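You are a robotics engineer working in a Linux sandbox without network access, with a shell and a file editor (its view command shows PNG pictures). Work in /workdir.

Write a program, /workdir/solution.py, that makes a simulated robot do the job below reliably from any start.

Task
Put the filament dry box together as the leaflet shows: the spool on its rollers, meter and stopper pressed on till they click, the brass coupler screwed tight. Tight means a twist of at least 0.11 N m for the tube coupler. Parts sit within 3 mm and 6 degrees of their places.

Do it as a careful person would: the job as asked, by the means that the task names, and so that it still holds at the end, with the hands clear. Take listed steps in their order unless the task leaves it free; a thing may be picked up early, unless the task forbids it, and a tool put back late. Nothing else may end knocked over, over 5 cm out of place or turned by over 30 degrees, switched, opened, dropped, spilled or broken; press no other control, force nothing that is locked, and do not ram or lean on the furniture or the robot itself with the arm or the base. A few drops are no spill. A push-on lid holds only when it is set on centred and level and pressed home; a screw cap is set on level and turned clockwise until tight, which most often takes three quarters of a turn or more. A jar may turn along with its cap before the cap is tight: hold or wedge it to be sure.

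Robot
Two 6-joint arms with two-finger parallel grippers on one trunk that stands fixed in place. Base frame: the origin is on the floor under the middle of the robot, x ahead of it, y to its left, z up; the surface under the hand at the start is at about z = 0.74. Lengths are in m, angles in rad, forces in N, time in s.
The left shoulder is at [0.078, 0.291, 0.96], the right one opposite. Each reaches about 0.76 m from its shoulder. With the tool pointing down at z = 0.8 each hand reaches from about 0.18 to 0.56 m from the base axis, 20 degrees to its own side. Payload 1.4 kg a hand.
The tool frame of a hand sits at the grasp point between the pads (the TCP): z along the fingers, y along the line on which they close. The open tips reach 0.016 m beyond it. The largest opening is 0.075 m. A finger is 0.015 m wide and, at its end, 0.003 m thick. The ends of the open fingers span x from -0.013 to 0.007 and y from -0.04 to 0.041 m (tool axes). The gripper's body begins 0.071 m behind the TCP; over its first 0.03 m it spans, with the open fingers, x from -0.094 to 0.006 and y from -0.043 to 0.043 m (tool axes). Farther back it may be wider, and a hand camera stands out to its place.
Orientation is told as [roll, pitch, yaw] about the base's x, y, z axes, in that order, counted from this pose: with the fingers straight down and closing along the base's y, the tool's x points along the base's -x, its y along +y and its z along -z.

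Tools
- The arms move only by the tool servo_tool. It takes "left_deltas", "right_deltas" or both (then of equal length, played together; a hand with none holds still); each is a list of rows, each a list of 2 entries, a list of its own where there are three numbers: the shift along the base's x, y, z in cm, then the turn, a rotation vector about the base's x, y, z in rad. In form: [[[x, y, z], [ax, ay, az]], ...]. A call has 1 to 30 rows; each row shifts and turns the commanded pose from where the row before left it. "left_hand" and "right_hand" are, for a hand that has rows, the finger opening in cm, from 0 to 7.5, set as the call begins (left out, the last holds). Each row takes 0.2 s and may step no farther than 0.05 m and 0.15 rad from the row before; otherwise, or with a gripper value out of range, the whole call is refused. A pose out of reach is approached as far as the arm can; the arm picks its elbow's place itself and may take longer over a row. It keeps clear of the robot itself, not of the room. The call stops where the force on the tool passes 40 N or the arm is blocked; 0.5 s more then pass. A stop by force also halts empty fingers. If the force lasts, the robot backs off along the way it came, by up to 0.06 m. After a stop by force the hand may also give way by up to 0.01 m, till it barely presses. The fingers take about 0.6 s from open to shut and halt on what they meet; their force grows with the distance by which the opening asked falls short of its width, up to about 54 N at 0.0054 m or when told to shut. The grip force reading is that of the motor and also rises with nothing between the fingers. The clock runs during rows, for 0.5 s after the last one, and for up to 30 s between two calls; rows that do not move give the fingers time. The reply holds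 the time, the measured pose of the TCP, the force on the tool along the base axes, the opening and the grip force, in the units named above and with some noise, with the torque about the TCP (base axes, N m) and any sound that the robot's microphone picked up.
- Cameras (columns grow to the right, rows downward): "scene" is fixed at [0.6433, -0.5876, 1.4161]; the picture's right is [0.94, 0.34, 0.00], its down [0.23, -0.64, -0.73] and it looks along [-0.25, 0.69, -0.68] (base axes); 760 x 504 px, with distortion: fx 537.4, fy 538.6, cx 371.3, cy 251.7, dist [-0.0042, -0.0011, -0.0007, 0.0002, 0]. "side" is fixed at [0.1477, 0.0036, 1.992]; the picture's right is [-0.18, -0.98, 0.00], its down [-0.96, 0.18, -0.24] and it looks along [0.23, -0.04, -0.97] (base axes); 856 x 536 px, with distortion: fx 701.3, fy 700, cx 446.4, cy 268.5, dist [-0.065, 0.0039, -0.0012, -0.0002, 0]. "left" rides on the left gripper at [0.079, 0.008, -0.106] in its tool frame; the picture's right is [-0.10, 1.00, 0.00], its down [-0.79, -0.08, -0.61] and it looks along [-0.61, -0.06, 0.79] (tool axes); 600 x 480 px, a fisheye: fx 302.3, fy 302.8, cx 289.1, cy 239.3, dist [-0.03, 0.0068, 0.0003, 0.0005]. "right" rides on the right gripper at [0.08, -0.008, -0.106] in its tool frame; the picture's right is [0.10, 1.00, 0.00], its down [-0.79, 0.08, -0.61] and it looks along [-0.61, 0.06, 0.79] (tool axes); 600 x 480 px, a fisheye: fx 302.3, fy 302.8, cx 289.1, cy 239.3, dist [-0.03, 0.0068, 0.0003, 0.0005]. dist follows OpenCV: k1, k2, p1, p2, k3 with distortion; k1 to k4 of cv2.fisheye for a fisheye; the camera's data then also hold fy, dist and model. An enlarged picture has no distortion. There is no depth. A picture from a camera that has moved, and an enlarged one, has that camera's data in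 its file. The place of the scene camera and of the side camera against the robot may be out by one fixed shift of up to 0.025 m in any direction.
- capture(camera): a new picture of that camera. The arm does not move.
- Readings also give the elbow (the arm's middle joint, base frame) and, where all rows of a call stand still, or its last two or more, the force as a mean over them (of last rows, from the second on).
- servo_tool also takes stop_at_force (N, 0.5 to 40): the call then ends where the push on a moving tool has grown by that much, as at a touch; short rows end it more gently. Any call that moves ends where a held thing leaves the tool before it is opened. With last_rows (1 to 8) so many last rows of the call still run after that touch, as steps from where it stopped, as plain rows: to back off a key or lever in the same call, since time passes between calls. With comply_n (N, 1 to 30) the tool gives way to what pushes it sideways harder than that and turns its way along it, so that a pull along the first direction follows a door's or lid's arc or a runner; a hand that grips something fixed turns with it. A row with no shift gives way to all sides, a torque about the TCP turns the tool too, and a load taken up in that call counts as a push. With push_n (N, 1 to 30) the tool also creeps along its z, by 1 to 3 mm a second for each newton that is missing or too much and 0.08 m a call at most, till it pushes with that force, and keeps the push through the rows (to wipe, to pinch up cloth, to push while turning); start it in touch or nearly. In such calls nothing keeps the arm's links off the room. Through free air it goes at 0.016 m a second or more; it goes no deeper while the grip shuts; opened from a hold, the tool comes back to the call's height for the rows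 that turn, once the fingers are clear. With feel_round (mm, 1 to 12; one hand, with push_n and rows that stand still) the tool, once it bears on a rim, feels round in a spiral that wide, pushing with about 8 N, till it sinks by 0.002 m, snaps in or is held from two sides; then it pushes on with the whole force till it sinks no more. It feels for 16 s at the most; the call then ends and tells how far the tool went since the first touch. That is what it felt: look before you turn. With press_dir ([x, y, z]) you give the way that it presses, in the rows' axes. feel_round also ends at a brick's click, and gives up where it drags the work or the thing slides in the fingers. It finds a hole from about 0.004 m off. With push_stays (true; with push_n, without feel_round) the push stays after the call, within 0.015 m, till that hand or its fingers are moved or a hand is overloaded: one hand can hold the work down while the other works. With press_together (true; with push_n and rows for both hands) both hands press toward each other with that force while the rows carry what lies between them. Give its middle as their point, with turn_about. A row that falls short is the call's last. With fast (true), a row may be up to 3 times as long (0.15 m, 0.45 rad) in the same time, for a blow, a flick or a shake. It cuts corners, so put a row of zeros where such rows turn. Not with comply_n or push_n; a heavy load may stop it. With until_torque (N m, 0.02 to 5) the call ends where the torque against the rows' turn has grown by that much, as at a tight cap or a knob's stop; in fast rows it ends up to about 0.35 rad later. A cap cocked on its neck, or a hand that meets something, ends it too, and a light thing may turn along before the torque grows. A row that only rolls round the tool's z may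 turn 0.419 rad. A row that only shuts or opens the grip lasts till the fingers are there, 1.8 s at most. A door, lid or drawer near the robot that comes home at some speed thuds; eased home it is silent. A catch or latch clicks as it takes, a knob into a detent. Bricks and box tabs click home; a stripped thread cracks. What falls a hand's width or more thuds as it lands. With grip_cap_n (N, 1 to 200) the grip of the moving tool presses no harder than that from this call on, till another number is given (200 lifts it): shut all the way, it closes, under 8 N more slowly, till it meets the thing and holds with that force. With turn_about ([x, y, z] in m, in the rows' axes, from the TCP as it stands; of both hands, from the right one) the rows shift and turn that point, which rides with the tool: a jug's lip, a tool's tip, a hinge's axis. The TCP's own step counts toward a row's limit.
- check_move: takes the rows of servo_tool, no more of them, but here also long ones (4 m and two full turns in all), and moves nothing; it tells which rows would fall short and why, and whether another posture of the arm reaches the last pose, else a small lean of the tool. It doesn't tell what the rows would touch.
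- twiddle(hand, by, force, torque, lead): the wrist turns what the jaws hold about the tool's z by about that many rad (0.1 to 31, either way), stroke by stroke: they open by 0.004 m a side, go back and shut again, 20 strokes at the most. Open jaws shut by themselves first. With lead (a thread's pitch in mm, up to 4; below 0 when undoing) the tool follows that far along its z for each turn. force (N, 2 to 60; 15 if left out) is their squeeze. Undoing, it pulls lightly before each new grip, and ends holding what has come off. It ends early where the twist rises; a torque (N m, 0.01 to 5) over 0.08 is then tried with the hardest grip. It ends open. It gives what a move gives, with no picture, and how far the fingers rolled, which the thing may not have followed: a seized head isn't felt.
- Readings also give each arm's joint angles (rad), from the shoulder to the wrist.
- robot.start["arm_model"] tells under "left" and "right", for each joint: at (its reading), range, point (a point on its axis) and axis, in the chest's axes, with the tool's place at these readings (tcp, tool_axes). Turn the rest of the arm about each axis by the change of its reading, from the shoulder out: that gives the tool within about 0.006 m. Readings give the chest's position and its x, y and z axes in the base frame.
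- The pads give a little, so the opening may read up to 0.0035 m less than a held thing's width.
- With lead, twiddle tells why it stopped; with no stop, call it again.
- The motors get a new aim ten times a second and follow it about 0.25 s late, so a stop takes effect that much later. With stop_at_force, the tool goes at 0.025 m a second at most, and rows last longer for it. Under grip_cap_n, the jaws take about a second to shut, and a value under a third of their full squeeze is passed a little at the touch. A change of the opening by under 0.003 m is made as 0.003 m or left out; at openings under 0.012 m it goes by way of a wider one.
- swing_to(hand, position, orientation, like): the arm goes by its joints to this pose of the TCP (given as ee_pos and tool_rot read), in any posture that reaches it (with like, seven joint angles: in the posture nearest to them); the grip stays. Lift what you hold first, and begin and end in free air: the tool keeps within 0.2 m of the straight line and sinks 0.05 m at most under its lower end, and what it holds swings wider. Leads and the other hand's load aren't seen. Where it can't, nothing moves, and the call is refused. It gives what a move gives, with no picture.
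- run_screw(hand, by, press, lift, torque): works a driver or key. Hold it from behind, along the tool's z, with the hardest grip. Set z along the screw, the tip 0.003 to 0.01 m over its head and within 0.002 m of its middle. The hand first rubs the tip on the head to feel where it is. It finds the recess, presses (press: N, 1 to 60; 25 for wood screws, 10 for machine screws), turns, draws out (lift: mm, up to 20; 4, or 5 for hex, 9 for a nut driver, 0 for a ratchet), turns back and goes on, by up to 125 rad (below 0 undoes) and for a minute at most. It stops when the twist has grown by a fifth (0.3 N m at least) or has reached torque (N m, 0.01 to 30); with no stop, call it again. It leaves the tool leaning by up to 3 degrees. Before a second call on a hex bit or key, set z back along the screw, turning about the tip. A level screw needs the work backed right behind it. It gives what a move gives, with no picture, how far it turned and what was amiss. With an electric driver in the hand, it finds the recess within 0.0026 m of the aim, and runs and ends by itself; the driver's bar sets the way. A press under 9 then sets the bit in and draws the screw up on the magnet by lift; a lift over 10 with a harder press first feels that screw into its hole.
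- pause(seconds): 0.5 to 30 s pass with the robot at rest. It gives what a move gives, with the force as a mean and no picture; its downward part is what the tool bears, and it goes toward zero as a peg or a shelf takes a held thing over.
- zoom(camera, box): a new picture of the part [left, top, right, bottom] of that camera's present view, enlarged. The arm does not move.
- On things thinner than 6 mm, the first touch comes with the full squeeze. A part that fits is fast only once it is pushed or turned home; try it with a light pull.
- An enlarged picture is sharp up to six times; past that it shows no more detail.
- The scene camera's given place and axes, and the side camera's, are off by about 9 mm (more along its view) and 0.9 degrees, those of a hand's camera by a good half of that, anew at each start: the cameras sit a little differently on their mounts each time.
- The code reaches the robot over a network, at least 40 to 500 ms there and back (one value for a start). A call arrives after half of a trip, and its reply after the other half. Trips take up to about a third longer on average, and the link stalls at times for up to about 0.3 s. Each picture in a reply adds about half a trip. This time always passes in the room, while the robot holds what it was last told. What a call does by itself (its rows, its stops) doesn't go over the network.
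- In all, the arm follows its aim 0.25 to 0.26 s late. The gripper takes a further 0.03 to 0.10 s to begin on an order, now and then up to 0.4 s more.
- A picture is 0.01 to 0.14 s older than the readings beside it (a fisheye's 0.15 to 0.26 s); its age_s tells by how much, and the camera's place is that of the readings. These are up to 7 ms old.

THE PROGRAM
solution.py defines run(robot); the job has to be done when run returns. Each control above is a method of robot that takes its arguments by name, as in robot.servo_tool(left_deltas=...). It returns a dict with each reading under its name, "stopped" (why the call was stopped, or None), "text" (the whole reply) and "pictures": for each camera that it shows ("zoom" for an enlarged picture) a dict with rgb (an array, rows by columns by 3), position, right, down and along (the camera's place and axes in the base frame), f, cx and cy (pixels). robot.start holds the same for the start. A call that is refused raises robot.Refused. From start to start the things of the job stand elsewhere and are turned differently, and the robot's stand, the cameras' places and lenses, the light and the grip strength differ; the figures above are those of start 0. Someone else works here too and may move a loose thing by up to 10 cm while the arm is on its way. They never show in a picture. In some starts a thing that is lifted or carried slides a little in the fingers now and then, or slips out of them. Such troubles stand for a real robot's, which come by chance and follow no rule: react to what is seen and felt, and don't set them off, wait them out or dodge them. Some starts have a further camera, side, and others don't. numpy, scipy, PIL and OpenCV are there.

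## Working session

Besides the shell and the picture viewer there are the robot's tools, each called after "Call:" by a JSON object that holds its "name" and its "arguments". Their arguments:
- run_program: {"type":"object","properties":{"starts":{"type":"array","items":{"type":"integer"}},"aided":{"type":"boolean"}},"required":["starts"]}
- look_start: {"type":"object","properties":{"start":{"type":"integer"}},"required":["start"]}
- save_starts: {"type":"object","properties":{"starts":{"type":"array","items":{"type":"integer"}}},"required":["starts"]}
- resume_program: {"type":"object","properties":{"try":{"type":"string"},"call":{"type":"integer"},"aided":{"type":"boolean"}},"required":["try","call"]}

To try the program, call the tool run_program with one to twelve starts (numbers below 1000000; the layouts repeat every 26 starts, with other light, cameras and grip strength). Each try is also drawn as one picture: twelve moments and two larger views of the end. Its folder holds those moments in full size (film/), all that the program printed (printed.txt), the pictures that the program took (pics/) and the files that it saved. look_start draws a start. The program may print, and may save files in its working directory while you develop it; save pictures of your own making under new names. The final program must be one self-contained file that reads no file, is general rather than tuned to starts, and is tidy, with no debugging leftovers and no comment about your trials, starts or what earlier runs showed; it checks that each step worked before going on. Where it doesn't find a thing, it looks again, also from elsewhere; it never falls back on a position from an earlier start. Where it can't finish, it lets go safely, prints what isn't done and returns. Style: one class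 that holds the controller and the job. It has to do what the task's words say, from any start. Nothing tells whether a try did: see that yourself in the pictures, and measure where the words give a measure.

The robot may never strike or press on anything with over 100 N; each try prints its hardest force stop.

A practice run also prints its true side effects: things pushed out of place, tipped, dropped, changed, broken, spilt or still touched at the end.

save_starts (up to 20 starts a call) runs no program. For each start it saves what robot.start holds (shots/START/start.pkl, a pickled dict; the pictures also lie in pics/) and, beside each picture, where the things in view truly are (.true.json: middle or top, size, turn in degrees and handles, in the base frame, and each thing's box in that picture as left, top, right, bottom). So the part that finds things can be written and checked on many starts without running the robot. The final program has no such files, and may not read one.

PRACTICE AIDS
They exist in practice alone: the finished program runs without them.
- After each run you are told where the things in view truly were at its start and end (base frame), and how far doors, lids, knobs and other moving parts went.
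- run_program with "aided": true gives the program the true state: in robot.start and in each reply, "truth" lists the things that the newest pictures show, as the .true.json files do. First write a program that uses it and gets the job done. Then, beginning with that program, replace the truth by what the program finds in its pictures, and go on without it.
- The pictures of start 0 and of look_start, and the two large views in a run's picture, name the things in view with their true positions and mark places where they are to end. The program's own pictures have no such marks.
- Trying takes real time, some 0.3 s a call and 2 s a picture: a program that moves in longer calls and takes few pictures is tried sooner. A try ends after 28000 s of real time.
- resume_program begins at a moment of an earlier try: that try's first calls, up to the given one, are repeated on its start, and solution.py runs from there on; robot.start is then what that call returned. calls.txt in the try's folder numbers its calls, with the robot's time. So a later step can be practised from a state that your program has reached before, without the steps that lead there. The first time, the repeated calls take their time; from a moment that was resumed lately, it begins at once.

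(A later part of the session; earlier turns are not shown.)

```bash
cd /workdir && cat src/i_hands.py
```

```text
    # ------------------------------------------------------------ choosing a grasp

    def effort(self, arm, tools, openings, solids, rise, margin=0.06):
        """Cost of each tool pose for coming in along the fingers and for lifting from there; inf where it can't be.

        Postures like those in which something has gone wrong cost more.
        """
        stops = [tools, tools @ shift(-Z * 0.02), tools @ shift(-Z * STANDOFF), shift(Z * rise / 2) @ tools, shift(Z * rise) @ tools]
        joints = joints_for(arm, np.array(stops))
        rooms, gap = joint_room(joints), np.full(len(tools), -1.0)
        for opening in np.unique(openings):
            chosen = (rooms.min(0) > margin) & (openings == opening) & (tools[:, 2, 2] < 0.1)
            if chosen.any():
                gaps = arm_clearance(arm, joints[:, chosen].reshape(-1, 6), hand_balls(opening), solids)
                gap[chosen] = gaps.reshape(len(stops), -1).min(0)
        cost = np.full(len(tools), np.inf)
        good = gap > (margin - 0.06) / 15
        eyes, spots = (stops[2][good] @ arm.mount)[:, :3, 3], tools[good, :3, 3]
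        blind = 0.8 * ~in_sight(eyes, spots + Z * 0.015, solids) + 3 * ~in_sight(eyes, spots - Z * 0.02, BODY)
        tilt = np.arccos(np.clip(-tools[good, 2, 2], -1, 1))
        cost[good] = (tilt ** 2 + 10 * np.maximum(tilt - 0.88, 0) + 2 * tools[good, 2, 1] ** 2 + blind
                      + 4 * np.maximum(0.25 - rooms[0, good], 0) + 5 * np.maximum(0.16 - rooms.min(0)[good], 0)
                      + 120 * np.maximum(0.006 - gap[good], 0) + np.maximum(1.2 - joints[0, good, 2], 0)
                      + sum(np.exp(-length((joints[0, good] - mishap) / 0.4) ** 2) for mishap in arm.mishaps))
        return cost

    def best_turns(self, arm, thing, frames, grips, stage, solids, margin=0.06):
        """For each grip, the least cost of having a part so in one of some frames, and the pose that has it.

        stage is "take", "seat" or "screw". Screwing costs less where the hand can turn on for long.
        """
        poses = np.concatenate([frame @ thing.kind.turns for frame in frames])
        tools = poses[None] @ grips.tools[:, None]
        openings = np.minimum(grips.widths + SPARE / (2 if stage == "seat" else 1), OPEN)
        rise = {"seat": thing.kind.looks[0], "screw": 0.005}.get(stage, max(LIFT, self.depth_in_seat(thing, frames[0])))
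        costs = self.effort(arm, tools.reshape(-1, 4, 4), np.repeat(openings, len(poses)), solids, rise, margin)
        costs = costs.reshape(tools.shape[:2])
        if stage == "screw":
            steps = np.cumprod([np.isfinite(np.roll(costs, k, 1)) for k in range(1, STROKE + 1)], 0).sum(0)
            costs = np.where(steps > 1, costs + STROKE / np.maximum(steps, 1), np.inf)
        return costs.min(1), poses[costs.argmin(1)]

    def depth_in_seat(self, thing, frame):
        """How far a part in some pose has to go up to be clear of its seat."""
        offsets = [(frame - seat)[:3, 3] for seat in self.free_seats(thing)[1]]
        return max([0] + [thing.kind.looks[0] - offset[2] for offset in offsets if length(offset[:2]) < 0.04 and offset[2] > -0.03])

    def access(self, thing, frames, stage):
        """For each arm and each grip of a part, the cost of having it so in one of some frames, and the best pose."""
        both = [self.best_turns(arm, thing, frames, thing.kind.grips, stage, self.obstacles(thing)) for arm in self.arms]
        return Record(costs=np.array([costs for costs, _ in both]) + thing.kind.grips.costs / 2, poses=[poses for _, poses in both])

    def grounded(self, thing, frame=None):
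        """A thing's pose, or another one for it, raised if it would reach into what it lies on."""
        frame = thing.pose if frame is None else frame
        corners = carry(frame, thing.kind.shape.corners)
        return shift(Z * np.clip(np.max(np.where(self.on_board(corners), BOARD, TABLE) - corners[:, 2]), 0, 0.008)) @ frame

    def on_board(self, points, border=0.002):
        return (np.abs(carry(inverse(self.board.pose), points)[..., :2]) < self.board.kind.solids[0].half[:2] - border).all(-1)

    def joined(self, thing, taking, setting, carrier):
        """The cheapest way to take a part and to set it down with one grip."""
        costs = taking.costs + setting.costs
        arm, k = np.unravel_index(costs.argmin(), costs.shape)
        return Record(thing=thing, arm=self.arms[arm], cost=costs[arm, k], width=thing.kind.grips.widths[k], carrier=carrier,
                      grip=inverse(self.grounded(thing)) @ taking.poses[arm][k] @ thing.kind.grips.tools[k],
                      seat=inverse(carrier.pose) @ setting.poses[arm][k])

    def places_aside(self, thing, *avoided, targets=HANDY):
        """Poses in which a part can stand on bare places of the board, near some targets but away from some things.

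        Where any place will do, it may also stay the way that it lies, and its ends may hang over the board's edge.
        """
        spots = carry(self.board.pose, block(np.arange(-0.27, 0.28, 0.015), np.arange(-0.135, 0.14, 0.015), (0.006,)))
        solids = self.obstacles(thing)[len(FURNITURE) + len(self.unseen) + 1:] + BODY
        apart = np.min([length(spots - other.pose[:3, 3]) for other in (self.things["base"], *avoided)], 0)
        places, rests, face = [], thing.kind.stands, np.abs(thing.pose[2, :3]).argmax()
        if targets is ALL_OVER and abs(thing.pose[2, face]) > np.cos(25 * DEG):
            down = swing(thing.pose[:3, face] * np.sign(thing.pose[2, face]), Z) if face < 2 else np.eye(3)
            rests = rests + yawed(45, 360, pose(down @ thing.pose[:3, :3]))
        for rest in rests:
            middle = carry(rest, thing.kind.shape.centre)
            rest = shift(-np.r_[middle[:2], carry(rest, thing.kind.shape.corners)[:, 2].min()]) @ rest
            centres, radii = carry(rest, thing.kind.balls[:, :3]), thing.kind.balls[:, 3]
            outline, low = spots[:, None] + centres * [1, 1, 0] + Z * 0.008, centres[:, 2] - radii < 0.01
            low &= length(centres[:, :2]) < (0.04 if targets is ALL_OVER else 1)
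            room = np.min([(distance_to(solid, outline) - radii).min(1) for solid in solids], 0)
            usable = (room > 0.015) & self.on_board(outline[:, low], radii[low, None] + 0.004).all(1)
            for target in targets:
                merit = np.minimum(room, 0.06) + 0.5 * np.minimum(apart, 0.17) - 0.1 * len(targets) * length(spots[:, :2] - target)
                place = shift(spots[np.where(usable, merit, -9).argmax()]) @ rest
                if usable.any() and not any(np.allclose(place, other, atol=0.04) for other in places):
                    places.append(place)
        return places

    def handy_seats(self, thing):
        """The free seats of a part; the hood's only the way round in which the coupler will be easy enough to turn."""
        seats, coupler, costs = self.free_seats(thing)[1], self.things["coupler"], []
        if thing.name != "hood":
            return seats
        for seat in seats:
            with self.supposing({"hood": seat}):
                costs.append(self.access(coupler, self.free_seats(coupler)[1], "screw").costs.min())
        return [seat for seat, cost in zip(seats, costs) if cost <= max(min(costs) + 0.2, HARD_TO_TURN)]

    def own_move(self, thing, targets):
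        """The cheapest way to start a part toward its seat: straight there, or to a place where it can be grasped anew."""
        carrier, seats = self.free_seats(thing)[0], self.handy_seats(thing)
        if thing.kind is UPSET_METER:      # it has to lie face up first
            carrier, seats = self.board, [place for place in self.places_aside(thing, targets=targets) if place[2, 2] > 0.7]
        taking, seating = self.access(thing, [self.grounded(thing)], "take"), self.access(thing, seats, "seat")
        plans = [self.joined(thing, taking, seating, carrier)]
        if plans[0].cost > 1.5 * DETOUR and np.isfinite(taking.costs.min() + seating.costs.min()):
            stages = [self.access(thing, [place], "take") for place in self.places_aside(thing, targets=targets)
                      if length(between(place, thing.pose) * np.repeat([1, 0.1], 3)) > 0.03]
            onward = [(stage.costs + seating.costs).min() + DETOUR for stage in stages]
            for stage, cost in zip(stages, onward):
                plans.append(self.joined(thing, taking, stage, self.board))
                plans[-1].cost += min(cost, *((stage.costs + other.costs).min() + DETOUR + rest for other, rest in zip(stages, onward)))
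        return cheapest(plans)

    @contextlib.contextmanager
    def supposing(self, poses):
        """Plan as if some things had other poses, given by their names."""
        real = {name: self.things[name].pose for name in poses}
        for name in poses:
            self.things[name].pose = poses[name]
        try:
            yield
        finally:
            for name in poses:
                self.things[name].pose = real[name]

    def cost_if(self, thing, poses, targets=HANDY):
        with self.supposing(poses):
            return self.own_move(thing, targets).cost

    def making_way(self, other, thing, poses, targets=HANDY):
        """The move of a loose part to the place where it best lets a part be fitted, with some poses supposed by then."""
        taking = self.access(other, [self.grounded(other)], "take")
        places = self.places_aside(other, thing, other, targets=targets) if np.isfinite(taking.costs.min()) else []
        plans = sorted((self.joined(other, taking, self.access(other, [place], "take"), self.board) for place in places),
                       key=lambda plan: plan.cost)[:8]
        for plan in plans:
            if np.isfinite(plan.cost):
                plan.cost += self.cost_if(thing, {**poses, other.name: self.board.pose @ plan.seat}, targets)
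        return cheapest(plans)

    def clearing(self, thing, targets):
        """A move that takes one of one or two loose parts out of the way of another."""
        ends = [frame[:2, 3] for frame in (thing.pose, *self.free_seats(thing)[1])]
        near = [other for other in self.things.values() if other is not thing and other.kind.name in SEATS and other.carrier is None
                and length(ends - other.pose[:2, 3]).min() < 0.15 + other.kind.size / 2]
        for count in (1, 2):
            plans = []
            for group in itertools.combinations(near, count):
                gone = {other.name: shift(-Z) @ other.pose for other in group}
                if np.isfinite(self.cost_if(thing, gone, targets)):
                    plans += [self.making_way(other, thing, gone, targets) for other in group]
            if np.isfinite(cheapest(plans).cost):
                break
        return cheapest(plans)

    def fetching(self):
        """A move that takes a small part out from behind the base, if the finished box would be badly in its way."""
        finished = {name: self.free_seats(self.things[name])[1][0] for name in PARTS if name not in FASTENED}
        hood_seats = self.handy_seats(self.things["hood"])
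        for thing in (self.things[name] for name in FASTENED):
            later = min(self.cost_if(thing, {**finished, "hood": seat}) for seat in hood_seats)
            if later > DETOUR:
                plan = self.making_way(thing, thing, finished)
                if plan.cost + DETOUR / 2 < later:
                    return plan
        return cheapest([])

    def plan(self, thing):
        """The next move that brings a part nearer to being home."""
        if thing.carrier:
            gripping = self.access(thing, [thing.pose], "screw")
            ways = [lambda: self.joined(thing, gripping, gripping, thing.carrier)]
        else:
            ways = [self.fetching] * (thing.name not in FASTENED)
            ways += [functools.partial(way, thing, targets) for targets in (HANDY, ALL_OVER) for way in (self.own_move, self.clearing)]
        for way in ways:
            plan = way()
            if np.isfinite(plan.cost):
                return plan
        raise self.missing(thing, "can't be grasped as it seems to lie")

    # ------------------------------------------------------------ taking and setting down

    def grasp(self, plan):
        """Shut the fingers on a part as planned."""
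        arm, thing = plan.arm, plan.thing
        self.choose(arm)
        self.travel(arm, joints_for(arm, self.grounded(thing) @ plan.grip @ shift(-Z * STANDOFF)), min(plan.width + SPARE, OPEN))
        if not self.examine(arm, thing):
            raise Trouble(f"the {thing.name} lies otherwise than it seemed")
        arm.engaged = True
        self.glide(arm, thing.pose @ plan.grip @ shift(-Z * 0.022))
        self.settle(arm, thing.pose @ plan.grip @ shift(-Z * 0.022), within=(2 * MM, 4 * MM, 0.04), tries=3)
        self.glide(arm, thing.pose @ plan.grip, 0.006, fine=True)
        self.refit(thing, self.close_up(arm, thing), (0.0015, 0.03))
        self.settle(arm, thing.pose @ plan.grip, within=(1.8 * MM, 1.5 * MM, 0.05), tries=5)
        self.clasp(arm, thing, plan.width, plan.grip)

    def lift(self, arm):
        depth = self.depth_in_seat(arm.held, arm.held.pose)
        self.back_off(arm, Z * (depth if depth > 0.005 else LIFT))
        arm.engaged = False
        self.check_hold(arm)

    def clasp(self, arm, thing, width, grip):
        """Shut the fingers on a part: the pads centre it and turn it square to their faces."""
        self.grip(arm, 0, grip_cap_n=thing.kind.squeeze)
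        if abs(arm.opening - width + MM) > 4 * MM:
            raise self.missing(thing, "was missed by the fingers")
        seen, planned = inverse(true_tool(arm)) @ thing.pose, inverse(grip)
        square = pose(swing(seen[:3, :3] @ planned[1, :3], Y)) @ shift(-PAD) @ seen
        arm.held, arm.width, arm.load, arm.origin = thing, arm.opening, thing.kind.weight, true_tool(arm)
        arm.grasp = shift(PAD + Y * (planned[1, 3] - square[1, 3])) @ square

    def check_hold(self, arm):
        """See how the part sits in the fingers now: it can slide between the pads and swivel on them, a heavy one far."""
        thing = arm.held
        view = self.close_up(arm, thing)
        tool = true_tool(arm, view.joints)
        for swivel in (0, *FAR_SWIVELS * (thing.kind.weight > 1)):
            grasp, lever = shift(PAD) @ spin(Y * swivel) @ shift(-PAD) @ arm.grasp, np.eye(6)
            lever[:3, 3:] = np.cross(np.eye(3), grasp[:3, 3] - PAD).T
            motions = (np.kron(np.eye(2), tool[:3, :3]) @ lever)[:, [0, 2, 1, 3, 4, 5]]
            slides = np.r_[np.outer([0, 0.005, 0.01, 0.015], -motions[2, :2]), 0.004 * ring(6)]
            steps = np.c_[slides, [0] * 4 + [0.15, -0.15] * 3] @ motions[:, [0, 1, 4]].T
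            found = self.best_fit(thing, view, tool @ grasp, motions * [0.0015, 0.0015, 0.0005, 0.01, 0.03, 0.015],
                                  motions * [0.003, 0.003, 0.0005, 0.015, 0.1, 0.02], steps, 3, PLAIN)
            if found.support >= (1.5 * SURE if swivel else SURE):
                arm.grasp, thing.pose = inverse(tool) @ found.pose, found.pose
                return

    def pose_for(self, arm, frames, stage):
        """Of some frames and their like, the one that the held part can best be brought to; aside it may be askew."""
        for swivel in [0] * bool(frames) + [-ASKEW, ASKEW] * (bool(frames) and stage == "take"):
            tool = inverse(arm.grasp) @ shift(PAD) @ spin(Y * swivel) @ shift(-PAD)
            held = Record(tools=tool[None], widths=np.array([arm.width]))
            costs, poses = self.best_turns(arm, arm.held, frames, held, stage, self.obstacles(), 0.012)
            if np.isfinite(costs[0]):
                return self.grounded(arm.held, poses[0] @ tool @ arm.grasp)
        raise NoWay(f"the {arm.held.name} can't be set down from this grasp")

    @staticmethod
    def over(arm, frame, height):
        """The tool's pose that holds its part at a height over a frame."""
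        return shift(Z * height) @ frame @ inverse(arm.grasp)

    def compare(self, arm, carrier, seat):
        """Look at the held part and at its seat."""
        self.check_hold(arm)
        view = self.look_at(arm, (carrier.pose @ seat)[:3, 3], 0.05 + arm.held.kind.size / 3)
        if not self.track(carrier, view) and not arm.engaged:
            raise self.missing(carrier)

    @staticmethod
    def foot_of(arm):
        """The middle of the held part's lowest level, in the tool frame."""
        thing = arm.held
        middle = carry(thing.pose, thing.kind.shape.centre)
        return carry(inverse(true_tool(arm)), np.r_[middle[:2], carry(thing.pose, thing.kind.shape.corners)[:, 2].min()])

    def height_over(self, arm, frame):
        return arm.held.pose[2, 3] - frame[2, 3]

    def dip(self, arm, carrier, seat):
        """Line the held part up just over its seat's rim till the pictures show it so, and take it just under the rim.

        That last move is made by the shoulder alone, which keeps it on course.
        """
        rim = arm.held.kind.rim
        for tolerance in np.array([0.7, 0.9, 0.9, 1.1, 1.3, 1.5]) * MM:
            self.compare(arm, carrier, seat)
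            foot = self.foot_of(arm)
            fall = tool_slopes(arm, arm.joints, carry(true_tool(arm), foot))[:3, 1]
            hover = shift(fall / fall[2] * HOVER) @ self.over(arm, carrier.pose @ seat, rim)
            if not self.settle(arm, hover, foot, (tolerance, 2.5 * MM, 0.04), 5, fall):
                break
        step = (rim - 0.003 - self.height_over(arm, carrier.pose @ seat)) / fall[2]
        self.drive(arm, arm.joints + np.outer([0.5, 1], np.eye(6)[1] * step), fine=True, free=False)

    def lower(self, arm, frame, beyond=0.004):
        """Let the held part down toward a frame in short steps, till it is there or bears on something."""
        withheld = 0
        while withheld < np.clip(self.height_over(arm, frame), 0.003, 0.006):
            before = self.height_over(arm, frame)
            step = min(0.006, before + beyond)
            if step < 0.003:
                break
            with contextlib.suppress(NoWay):
                self.glide(arm, self.over(arm, frame, before - step), 0.0031, fine=True, free=False)
            withheld = max(0, withheld + 0.8 * step - before + self.height_over(arm, frame))

    def bear_down(self, arm):
        """Press straight down with the fingertips, harder and harder, till something snaps in."""
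        start, lead = true_tool(arm), np.zeros(6)
        for force in PRESSING:
            if "snap" in self.heard:
                break
            sunk = (carry(true_tool(arm), TIPS) - carry(start, TIPS)) * Z
            joints = joints_for(arm, shift(sunk) @ start)
            lead = lead + 0.5 * (joints - arm.joints)
            goal = joints + lead + self.give(arm, joints, TIPS, -Z * force)
            with contextlib.suppress(Bump):
                self.send(arm, [*strides(arm.command, goal, 0.002 * force), goal, goal])

    def release(self, arm, spare=SPARE / 2):
        """Let go without a jolt, and draw the hand back."""
        arm.load = 0.0
        self.relax(arm)
        arm.held, arm.engaged = None, False
        self.grip(arm, arm.opening + spare)
        self.back_off(arm, -true_tool(arm)[:3, 2] * STANDOFF)

    def back_off(self, arm, step):
        """Shift the tool by as much of a step as the arm can."""
        for share in (1, 0.75, 0.5, 0.25):
            with contextlib.suppress(NoWay):
                return self.glide(arm, shift(step * share) @ true_tool(arm), 0.006)

    def put_aside(self, arm, place):
        """Stand the held part on a place."""
        thing = arm.held
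        self.travel(arm, joints_for(arm, self.over(arm, place, max(LIFT, self.depth_in_seat(thing, place)))))
        self.check_hold(arm)
        self.glide(arm, self.over(arm, place, 0.008), 0.006)
        self.lower(arm, place, 0.01)
        self.release(arm, SPARE)
        self.examine(arm, thing)
```

```bash
cd /workdir && cat src/j_job.py
```

```text
    # ------------------------------------------------------------ the job

    def free_seats(self, thing):
        """The part's carrier, and the poses of those seats on it that no other part has taken."""
        name, seats = SEATS[thing.kind.name]
        carrier = self.things[name]
        taken = [other.pose[:3, 3] for other in self.things.values() if other.kind is thing.kind and other.carrier and other is not thing]
        return carrier, [seat for seat in carrier.pose @ seats if all(length(seat[:3, 3] - place) > 0.02 for place in taken)]

    def misfit(self, thing):
        """How far a part is from the nearest of its free seats: aside, up or down, and turned."""
        poses = np.concatenate([seat @ thing.kind.turns for seat in self.free_seats(thing)[1]])
        centre = thing.kind.shape.centre
        offsets = carry_each(poses, centre[None])[:, 0] - carry(thing.pose, centre)
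        angles = length(turn_of(poses @ inverse(thing.pose)))
        if len(thing.kind.turns) >= len(ROUND):
            angles = np.arccos(np.clip(poses[:, :3, 2] @ thing.pose[:3, 2], -1, 1))
        misfits = np.c_[length(offsets[:, :2]), np.abs(offsets[:, 2]), angles]
        return misfits[(misfits / thing.kind.leeway).max(1).argmin()]

    def is_seated(self, thing):
        """Whether a part seems to be in a seat; one that was so before is given more leeway."""
        return (self.misfit(thing) < thing.kind.leeway * (2 if thing.carrier else 1)).all()

    def judge(self, arm, thing):
        """From a picture of a part and its carrier together: "seated", "amiss" or "unseen"."""
        carrier, view = self.free_seats(thing)[0], self.close_up(arm, thing, 0.045)
        self.track(carrier, view)
        if not self.refit(thing, view):
            return "unseen"
        if thing.name == "hood":
            self.orient(thing, [view])
        if not self.is_seated(thing):
            return "amiss"
        thing.carrier = carrier
        return "seated"

    def inspect(self, parts):
        """Judge some parts from above, from a second place those that don't seem seated, and note what is to be done.

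        Where a bound part seems amiss, it is the carrier that is looked for anew.
        """
        carrier, verdicts = self.free_seats(parts[-1])[0], {}
        model = carrier.kind.shape
        outline = carry(carrier.pose, block(*np.c_[model.low, model.high][:2], (model.high[2],)))
        for arm in self.nearest_first(carrier.pose):
            tops = [[*thing.pose[:2, 3], carry(thing.pose, thing.kind.shape.corners)[:, 2].max() + 0.005] for thing in parts]
            with contextlib.suppress(NoWay):
                self.choose(arm)
                self.vantage(arm, np.r_[tops, outline], np.ones(len(parts) + len(outline)), (0.2, 0.33))
                if self.track(carrier, self.close_up(arm, carrier)):
                    verdicts.update({thing.name: self.judge(arm, thing) for thing in parts})
            parts = [thing for thing in parts if verdicts.get(thing.name) != "seated"]
            if not parts:
                return
        for thing in parts:
            if verdicts.get(thing.name) == "unseen":
                self.lost.append(thing)
            elif not verdicts or is_bound(thing):
                self.lost.append(carrier)
            else:
                unseat(thing)

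    def leave(self, arm, thing):
        """Take the hand off a part in its seat, and see how it lies."""
        self.release(arm)
        if self.judge(arm, thing) != "seated":
            self.inspect([thing])

    def insert(self, arm, carrier, seat):
        """Put the held part into its seat."""
        thing, kind = arm.held, arm.held.kind
        seat = inverse(carrier.pose) @ self.pose_for(arm, [carrier.pose @ seat], "seat")
        self.travel(arm, joints_for(arm, self.over(arm, carrier.pose @ seat, kind.looks[0])))
        for height in kind.looks[1:]:
            self.compare(arm, carrier, seat)
            arm.engaged = True
            self.glide(arm, self.over(arm, carrier.pose @ seat, height), 0.007)
        aim = seat
        for misses in range(5):
            self.dip(arm, carrier, aim)
            self.lower(arm, carrier.pose @ aim)
            self.compare(arm, carrier, seat)
            if self.entered(thing):
                return
            if misses:
                aim = inverse(carrier.pose) @ shift(self.error_of_sight(arm, carrier.pose @ seat)) @ carrier.pose @ seat
            self.glide(arm, self.over(arm, carrier.pose @ aim, kind.looks[-1] + 0.003), 0.006)
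        raise self.missing(carrier, f"doesn't take the {thing.name}")

    def error_of_sight(self, arm, seat):
        """How far along the line of sight a part is misjudged that rests on its seat's rim, by the height that it seems to have."""
        ray = unit(arm.held.pose[:3, 3] - (true_tool(arm) @ arm.mount)[:3, 3])
        return ray * np.clip((self.height_over(arm, seat) - arm.held.kind.rim) * ray[2] / (ray[2] ** 2 + 0.05), -3.5 * MM, 3.5 * MM)

    def entered(self, thing):
        """Whether a held part is so far in its seat that it can't miss it."""
        return (self.misfit(thing) < np.maximum(thing.kind.leeway, [5 * MM, min(0.6 * thing.kind.rim, 6.5 * MM), 10 * DEG])).all()

    def best_poke(self, thing):
        """The arm and the pose of the shut hand, from a part's top, in which pressing on it bends the arm least."""
        tools, options = shift(top_of(thing)) @ POKES, []
        for arm in self.arms:
            costs = self.effort(arm, tools, np.zeros(len(tools)), self.obstacles(thing), 0.005)
            for k in np.flatnonzero(np.isfinite(costs)):
                joints = joints_for(arm, tools[k])
                aim = joints + self.give(arm, joints, TIPS, -Z * PRESSING[-1])
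                cost = costs[k] + 40 * length(between(tools[k], true_tool(arm, aim))[:3]) + 20 * max(0, 0.05 - joint_room(aim))
                options.append(Record(arm=arm, poke=POKES[k], cost=cost))
        if not options:
            raise NoWay(f"no hand gets at the {thing.name} to press it")
        return cheapest(options)

    def press(self, thing):
        """Press a seated part home with the shut fingertips."""
        best = self.best_poke(thing)
        arm = best.arm
        self.choose(arm)
        self.travel(arm, joints_for(arm, shift(top_of(thing)) @ best.poke @ shift(-Z * STANDOFF)), 0)
        if self.judge(arm, thing) != "seated":
            return self.inspect([thing])
        arm.engaged, touch = True, shift(top_of(thing)) @ best.poke
        self.glide(arm, shift(Z * 0.007) @ touch, 0.008)
        self.settle(arm, shift(Z * 0.006) @ touch, TIPS, (1.2 * MM, 2.5 * MM, 0.05), 4)
        self.glide(arm, shift(-Z * 0.002) @ touch, 0.003, fine=True, free=False)
        self.bear_down(arm)
        thing.fast = "snap" in self.heard
        arm.mishaps += [arm.joints] * (not thing.fast)
        self.leave(arm, thing)

    def stroke(self, arm):
        """The tool's poses, step by step, that turn the held coupler clockwise as far as there is room, also to draw back."""
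        axis = shift(arm.held.pose[:3, 3])
        tools = axis @ spins(Z, -np.arange(0, 4, SCREW_STEP)) @ inverse(axis) @ true_tool(arm)
        path, drawn_back = joints_for(arm, np.array([tools, tools @ shift(-Z * 0.8 * STANDOFF)]))
        free = np.minimum(joint_room(path), joint_room(drawn_back))[1:] > 0.02
        free &= np.abs(np.diff(path, axis=0)).max(1) < 2.5 * SCREW_STEP
        free[free] = arm_clearance(arm, path[1:][free], hand_balls(arm.width + SPARE / 2), self.obstacles()) > -0.003
        return tools[1:1 + np.append(free, False).argmin()]

    def screw(self, arm):
        """Turn the held coupler, bearing on it lightly, till it resists or the wrist is at its end; returns whether it is tight.

        It goes step by step where the twist is not known to be low, so that the box isn't turned along.
        An arm can bind in a long stroke, so the coupler counts as tight only if it resists a fresh grip at once.
        """
        thing, arm.load, twists = arm.held, -BEARING, []
        self.grip(arm, 0, grip_cap_n=HARD)
        tools, done, sunk = self.stroke(arm), 0, 0.0
        while done < len(tools):
            before, steps = true_tool(arm), 1 if done < 4 or max(twists[-2:]) > RISING else 5
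            sunk = min(sunk, before[2, 3] - tools[0, 2, 3])
            path = joints_for(arm, shift(Z * sunk) @ tools[done:done + steps])
            if joint_room(path).min() < 0:
                break
            self.drive(arm, path, free=False)
            done += steps
            thing.turned -= between(before, true_tool(arm))[5] / (2 * np.pi)
            twists.append(arm.torque[2])
            if any(len(twists) >= running and min(twists[-running:]) > twist for twist, running in RESISTING):
                return done <= AT_ONCE
        return False

    def advance(self, thing):
        """Make the next move toward a part's being home."""
        if thing.carrier and thing.name in PRESSED:
            return self.press(thing)
        if thing.name in FASTENED and abs(thing.pose[2, 2]) < 0.7:
            self.study(thing)
        plan, self.heard = self.plan(thing), ""
        arm = plan.arm
        self.grasp(plan)
        if plan.carrier is self.board:
            self.lift(arm)
            return self.put_aside(arm, self.pose_for(arm, [self.board.pose @ plan.seat], "take"))
        if thing.carrier is None:
            self.lift(arm)
            self.insert(arm, plan.carrier, plan.seat)
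        if thing.name == "coupler":
            thing.carrier = plan.carrier
            thing.fast = self.screw(arm)
        self.leave(arm, thing)
        if thing.turned > MOST_TURNS and not thing.fast:
            unseat(thing)

    def free_hands(self):
        """Let go of a part that is in its seat; put any other aside, or else back where it was taken."""
        for arm in self.arms:
            thing = arm.held
            if thing is None:
                if arm.engaged:
                    self.release(arm)
            elif thing.carrier or self.entered(thing):
                self.leave(arm, thing)
            else:
                if arm.engaged:
                    self.lift(arm)
                with contextlib.suppress(NoWay):
                    self.put_aside(arm, self.pose_for(arm, self.places_aside(thing), "take"))
                if arm.held is not None:
                    self.put_aside(arm, self.grounded(thing, arm.origin @ arm.grasp))

    def clear_up(self):
        """Get the hands free and find what is lost."""
        self.free_hands()
        for name in dict.fromkeys(thing.name for thing in self.lost):
            thing = self.things[name]
            self.find(thing)
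            self.lost = [other for other in self.lost if other is not thing]
            if name in PARTS and (self.misfit(thing)[:2] < 0.015).all():
                self.inspect([thing])
            else:
                unseat(thing)

    @contextlib.contextmanager
    def trying(self):
        """Go on after a trouble or a reckoning that has no result, and remember the postures in which the hands had it."""
        try:
            yield
        except (Trouble, ValueError) as trouble:
            print(f"Trying again: {trouble}.")
            for arm in self.arms:
                arm.mishaps += [arm.joints] * arm.engaged

    def install(self, thing):
        """Work on a part till it is home; a stroke that gets the coupler on doesn't count as an attempt."""
        attempts = 0
        while self.lost or not is_home(thing):
            if attempts == ATTEMPTS:
                raise Trouble(f"the {thing.name} could not be fitted")
            turned = thing.turned
            with self.trying():
                self.clear_up()
                if not self.lost and not is_home(thing):
                    self.advance(thing)
            attempts += thing.turned < turned + 0.04

    def assemble(self):
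        """Find the kit and take the leaflet's steps in their order, checking the parts of each before they are covered."""
        for _ in range(3):
            with self.trying():
                self.free_hands()
                self.survey()
                break
        else:
            raise Trouble("the kit was not found")
        for names in STEPS:
            parts = [self.things[name] for name in names]
            for _ in range(4):
                for thing in parts:
                    self.install(thing)
                with self.trying():
                    self.free_hands()
                    self.inspect(parts)
                    if not self.lost and all(map(is_home, parts)):
                        break
            else:
                raise Trouble("a part doesn't stay in its seat")

    def withdraw(self):
        """Leave nothing in the hands, and take them clear."""
        with contextlib.suppress(Trouble):
            self.free_hands()
        for arm in self.arms:
            with contextlib.suppress(Trouble):
                if arm.held is not None:
                    self.lower(arm, shift(Z * (TABLE - arm.held.pose[2, 3])) @ arm.held.pose)
                    self.release(arm)
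            with contextlib.suppress(Trouble):
                self.park(arm)

    def run(self):
        try:
            self.assemble()
        except Trouble as trouble:
            print(f"Giving up: {trouble}.")
        self.withdraw()
        undone = [name for name in PARTS if name not in self.things or not is_home(self.things[name])]
        print("Not done: " + ", ".join(undone) + "." if undone else "The dry box is put together.")


def run(robot):
    DryBoxJob(robot).run()
```

```bash
cd /workdir && cat src/e_kinds.py; sed -n 120,135p runs/043_start25/calls.txt | cut -c1-400
```

```text
# ---------------------------------------------------------------- what is known of each kind of thing

def attitudes(tilts, yaws, axis=Y):
    """Ways to lie: each a tilt with the yaws that it may have, all in degrees."""
    return [(spin(axis * tilt * DEG), yaws) for tilt in tilts]


def filling(solid):
    """Balls (x, y, z, radius) that fill a box or drum."""
    radius = np.clip(solid.half.min() / 2, min(solid.half.min(), 5 * MM), 20 * MM)
    inner = solid.half - radius
    points = block(*(np.linspace(-half, half, int(np.ceil(half / radius / 0.9)) + 1) for half in inner))
    if solid.round:
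        points[:, :2] *= np.minimum(1, inner[0] / np.maximum(length(points[:, :2]), 1e-9))[:, None]
    return np.c_[carry(solid.frame, points), np.full(len(points), radius)]


def kind(name, paints, voxel, rests, solids, core=None):
    """paints: the colours it is searched by; voxel: the search's grain in mm; rests: how it may lie;
    solids: the room it takes up; core: points where nothing else can be, to be given if it is hollow."""
    balls, model = np.concatenate([filling(solid) for solid in solids]), SHAPES[name]
    core = np.random.default_rng(0).choice(balls[:, :3], 30) if core is None else core
    return Record(name=name, shape=model, paints=paints, voxel=voxel * MM, rests=rests, solids=solids, balls=balls,
                  core=core, size=length(model.high - model.low))


HALF_TURN, FULL_TURN, FLAT = range(0, 180, 15), range(0, 360, 15), attitudes([0], [0])
HOOD = [upright_box((-99, 99), (-44, 44), (0, 143)), upright_box((-22, 22), (-7, 7), (140, 167)),
        upright_drum(24.3, (140, 149.3), (-62, 0)), upright_drum(5, (140, 151), (46, -22)), upright_drum(5, (140, 151), (76, 16))]
HOOD_CORE = block((-90, -30, 30, 90), (-42, 42), (3, 141)) * MM
KINDS = {k.name: k for k in (
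    kind("base", ["teal"], 10, attitudes([0], range(0, 180, 9)),
         [upright_box((-102, 102), (-48, 48), (0, 7)), upright_box((-95, 95), (31, 40), (0, 29)),
          upright_box((-95, 95), (-40, -31), (0, 29)), upright_box((62, 94), (-31, 31), (0, 24)),
          upright_box((-94, -62), (-31, 31), (0, 24))]),
    kind("loaded base", ["teal", "purple"], 10, attitudes([0], range(0, 180, 9)), [upright_box((-102, 102), (-48, 48), (0, 139))]),
    kind("hood", ["teal"], 10, attitudes([0], range(0, 360, 9)), HOOD, HOOD_CORE),
    kind("fallen hood", ["green"], 10, attitudes(range(0, 105, 8), range(0, 360, 9), X) + attitudes([10, 20, 30], range(0, 360, 9)),
         HOOD, HOOD_CORE),
    kind("leaflet", ["paper"], 10, attitudes([0], range(-40, 41, 4)),
         [box(pose(turn(Y * LEAFLET_SLANT), (0.078, 0, 0.127)), (0.005, 0.21, 0.15)), upright_box((60, 230), (-210, 210), (0, 100))]),
    kind("basket", ["paper"], 10, attitudes([0], range(0, 180, 9)),
         [upright_box((-149, 149), (-119, 119), (0, 63)), upright_box((-115, 115), (-80, 80), (0, 100))]),
    kind("board", ["lit grey", "pale"], 10, attitudes([0], range(0, 360, 3)),
         [upright_box((-285, 285), (-150, 150), (0, 6)), upright_box((147, 243), (-110, -42), (0, 8.5)),
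          upright_box((147, 243), (-110, -101), (0, 18)), upright_box((147, 243), (-51, -42), (0, 18)),
          upright_box((156, 244), (50, 110), (0, 12)), upright_box((156, 172), (50, 110), (0, 21)),
          upright_box((228, 244), (50, 110), (0, 21)),
          upright_box((-580, -315), (-135, 135), (0, 36))]),      # the folded shirts beside it, less what they give
    kind("spool", ["purple", "lit card"], 7, attitudes([90], HALF_TURN) + attitudes([70, 52, 35], FULL_TURN) + FLAT,
         [upright_drum(60, (-22, 22))]),
    kind("cartridge", ["lit grey", "lit granule"], 4,
         attitudes([0, 90], HALF_TURN) + attitudes([30, 62], FULL_TURN) + attitudes([90], HALF_TURN, X),
         [upright_box((-11, 11), (-25, 25), (-29, 29))]),
    kind("roller", ["lit white"], 4, attitudes([90], HALF_TURN) + FLAT,
         [upright_drum(8, (-36.5, 36.5)), upright_drum(10.5, (24, 29.6)), upright_drum(10.5, (-29.6, -24))]),
    kind("meter", ["black", "lit display"], 4,
         attitudes([0], range(0, 180, 20)) + attitudes([90], range(0, 360, 20)) + attitudes([180], [0]), [upright_drum(20.5, (-8, 8))]),
    kind("stopper", ["red"], 4, FLAT + attitudes([90], range(0, 360, 30)), [upright_drum(8.5, (-7.7, 7.7))]),
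    kind("coupler", ["lit brass", "blue"], 4, FLAT + attitudes([100], range(0, 360, 30)) + attitudes([180], [0]),
         [upright_drum(11, (-9, 3)), upright_drum(7, (0, 9))]),
)}

PAD = np.array([1, 0, 10.5]) * MM        # where the pads bear on a small thing, in the tool frame


def grips(*families):
    """Tool poses in a part's frame. Each family is (point between the pads in mm, closing axis, the fingers'
    direction, pitches about the closing axis in degrees, width in mm, cost)."""
    tools, widths, costs = [], [], []
    for point, closing, fingers, pitches, width, cost in families:
        upright = pose(np.c_[np.cross(closing, fingers), closing, fingers], np.array(point) * MM)
        tools += [upright @ spin(Y * pitch * DEG) @ shift(-PAD) for pitch in pitches]
        widths += [width * MM] * len(pitches)
        costs += [cost] * len(pitches)
    return Record(tools=np.array(tools), widths=np.array(widths), costs=np.array(costs, float))


# Poses of the shut hand that put the lowest edge of its fingertips on the origin, from above.
TIPS = np.array([0.6, 0, 16]) * MM
POKES = np.array([spin(Z * yaw * DEG) @ spin(Y * (180 + pitch) * DEG) @ shift(X * np.sign(pitch) * 4 * MM - TIPS)
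                  for yaw in range(0, 360, 15) for pitch in range(-45, 36, 10)])


def pinches(level, closing, pitches, width):
    """Families of grips on a round part from above. The fingertips reach down to a level of the part, in mm,
    and stay clear of the table if it lies on its side."""
    families = []
    for pitch in pitches:
        cos, sin = np.cos(pitch * DEG), np.sin(pitch * DEG)
        back = np.sign(sin) * max(0, 5.5 * abs(sin) + 6 * abs(cos) + 2.7 - width / 2)
        families.append((np.cross(closing, Z) * back + Z * (level + 5.5 * cos + 5 * abs(sin)), closing, -Z, [pitch], width, 0))
    return families


def pick_ups(width, height):
    """Families of further grips that only serve to take a small drum that lies on its side or upside down."""
    return ([((1.5, 0, 0), side * Y, -X, range(-50, 51, 10), width, 0.3) for side in (-1, 1)]
            + [((1.5, 0, 0), side * Z, -X, [0], height, 0.3) for side in (-1, 1)]
            + [(point * [-1, 1, -1], Y, Z, *rest) for point, _, _, *rest in pinches(-3, Y, (-50, -40, 20, 30), width)])


def handling(name, squeeze, weight, rim, looks, leeway, turns, stands, grips):
    """squeeze and weight in N; rim: the height over its seat at which a part that is off centre lands, and looks: those
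    at which it is lined up, in mm; leeway: how far aside, up (mm) and turned (degrees) it may seem when it is seated;
    turns: its symmetries; stands: the attitudes in which it may be put aside."""
    vars(KINDS[name]).update(squeeze=squeeze, weight=weight, rim=rim * MM, looks=np.array(looks) * MM,
                             leeway=np.multiply(leeway, [MM, MM, DEG]), turns=np.array(turns), stands=stands, grips=grips)


def yawed(step, span=180, attitude=np.eye(4)):
    return [each @ attitude for each in spins(Z, np.arange(0, span, step) * DEG)]


ON_SIDE, ROUND = spin(Y * np.pi / 2), yawed(10, 360)
ROUND_BOTH_WAYS = ROUND + yawed(10, 360, spin(X * np.pi))
ANY_WAY_DOWN = [np.eye(4)] + yawed(90, 360, ON_SIDE) + yawed(180, 360, spin(X * 110 * DEG))      # the last drop on their side
SLIGHT, STEEP = range(-40, 41, 10), range(-70, 71, 10)
handling("roller", 20, 0.2, 17.5, (36, 24), (4, 4, 6), ROUND_BOTH_WAYS, yawed(45, 180, ON_SIDE),
         grips(*[((1, 0, z), Y, -X, STEEP, 16, abs(z) / 40) for z in (-10, 0, 10)],
               ((9.5, 0, 0), Z, -X, [0], 59.2, 3)))      # by its end faces, above the pins
handling("cartridge", 20, 0.4, 16.5, (35, 23), (4, 5, 6), [np.eye(4)] + [spin(axis * np.pi) for axis in (X, Y, Z)],
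         yawed(45) + yawed(45, 180, ON_SIDE),
         grips(*[((0, 0, z), X, -Z, STEEP, 22, cost) for z, cost in ((12, 0), (19, 0.3))],
               *[((0, 0, z), Y, -Z, STEEP, 50, cost) for z, cost in ((12, 0.15), (19, 0.45))],
               ((0, 0, 0), Y, -X, SLIGHT, 50, 0.3), ((0, 0, 0), Z, -X, SLIGHT, 58, 0.6)))
handling("spool", 30, 3.0, 4.5, (40, 26, 11), (2.8, 3.5, 3.5), ROUND_BOTH_WAYS, yawed(30, 180, ON_SIDE),
         grips(*[((r, 0, 0), Z, -X, range(-45, 46, 15), 44, cost) for r, cost in ((33, 0), (45, 0.5))],
               *[((36.5, side * aside, 14), side * X, -Z, [pitch], 47.5, 2)      # by the hub's hole and the rim
                 for side in (-1, 1) for pitch, aside in ((-40, -4), (-30, -1), (-20, 2), (-10, 4), (0, 6))]))
handling("hood", 50, 2.5, 21.5, (146, 136, 75, 40, 28), (4, 4, 2.5), [np.eye(4)], yawed(45, 360),
         grips(*[((0, 0, 153), axis * s, -Z, range(-50, 51, 5), width, cost)
                 for axis, width, cost in ((X, 44, 0), (Y, 14, 1)) for s in (-1, 1)],
               *[((0, 0, 157), X * s, -Z, range(-90, -50, 10), 44, 1) for s in (-1, 1)],
               *[((end * 97.5, 0, depth), X * s, Z, [pitch], 2.5, 3)      # by an end wall, when it lies on its side
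                 for end in (-1, 1) for s in (-1, 1) for pitch, depth in ((-30, 18), (-45, 18), (-53, 15), (-60, 12))]))
handling("meter", 25, 0.2, 6.3, (25, 13), (4, 3.8, 5), [np.eye(4)], yawed(60, 360),
         grips(*[family for each in ROUND for family in pinches(0.5, each[:3, 0], SLIGHT, 41)]))
handling("stopper", 25, 0.05, 8.2, (27, 15), (4, 4.5, 10), ROUND, ANY_WAY_DOWN,
         grips(*pinches(-2.7, Y, STEEP, 17), *pick_ups(17, 15.4)))
handling("coupler", 20, 0.2, 9, (28, 16), (4, 7, 10), ROUND, ANY_WAY_DOWN,
         grips(*pinches(-4.5, Y, STEEP, 21.6), *pick_ups(21.6, 18)))

# A meter that isn't face up is handled like a plain drum. Let go a little off its edge or its back, it rights itself.
UPSET_METER = Record(**{**vars(KINDS["meter"]), "turns": np.array(ROUND),
                        "stands": [each for tilt in (20, 100) for each in yawed(90, 360, spin(Y * tilt * DEG))] + [spin(X * np.pi)],
                        "grips": grips(*pinches(-3, Y, STEEP, 41), *pick_ups(41, 16))})


def seats(*places, attitude=np.eye(4)):
    return [shift(np.array(place) * MM) @ attitude for place in places]


# Where each kind of part belongs: the thing that carries it, and its poses in that thing's frame.
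SEATS = {
    "roller": ("base", seats((-36, 0, 22), (36, 0, 22), attitude=spin(X * np.pi / 2))),
    "cartridge": ("base", seats((-78, 0, 36.5), (78, 0, 36.5))),
    "spool": ("base", seats((0, 0, 79), attitude=spin(X * np.pi / 2))),
    "hood": ("base", seats((0, 0, 7.5)) + seats((0, 0, 7.5), attitude=spin(Z * np.pi))),
    "stopper": ("hood", seats((46, -22, 150))),
    "meter": ("hood", seats((-62, 0, 151))),
    "coupler": ("hood", seats((76, 16, 152))),
}

PARTS = ("roller 1", "roller 2", "cartridge 1", "cartridge 2", "spool", "hood", "stopper", "meter", "coupler")
SEARCH_ORDER = ("leaflet", "spool", "basket", "meter", "stopper", "coupler", *PARTS[:4], "board")
STEPS = (PARTS[:4], PARTS[2:5], PARTS[5:])      # parts that are checked together
PRESSED = ("stopper", "meter")
SMALL = ("stopper", "coupler")
FASTENED = (*PRESSED, "coupler")
PRESSING = (9, 15, 21, 26, 31, 35, 39)    # N
SCREW_STEP = 2.8 * DEG
RISING = 0.14                             # N m, the most twist that the joints' friction shows by itself
RESISTING = ((0.33, 1), (0.27, 2), (0.2, 8))      # twists that end a stroke when they are read so many steps running
AT_ONCE = 12                              # steps within which a tight coupler resists
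MOST_TURNS = 7                            # a coupler that turns on for longer has not caught its thread
HARD, BEARING = 50, 4.5                   # N, the grip and the push while screwing

FURNITURE = [upright_box((-1000, 2000), (-2000, 2000), (0, 740)), *BODY]
UNSEEN = [upright_box((150, 1000), (-1000, 1000), (700, 920)), upright_box((590, 1000), (-1000, 1000), (700, 1020))]
WORK_AREA = np.array([[0.16, -0.72], [0.76, 0.46]])
120 289.0 s servo_tool
121 296.2 s servo_tool
122 302.9 s servo_tool
123 303.0 s zoom
124 306.4 s servo_tool
125 307.3 s servo_tool
126 308.1 s swing_to
127 309.1 s servo_tool
128 310.0 s servo_tool
129 311.2 s servo_tool
130 312.1 s swing_to
131 313.1 s servo_tool
132 314.2 s servo_tool
133 315.4 s servo_tool
134 316.3 s swing_to
135 317.4 s servo_tool
```

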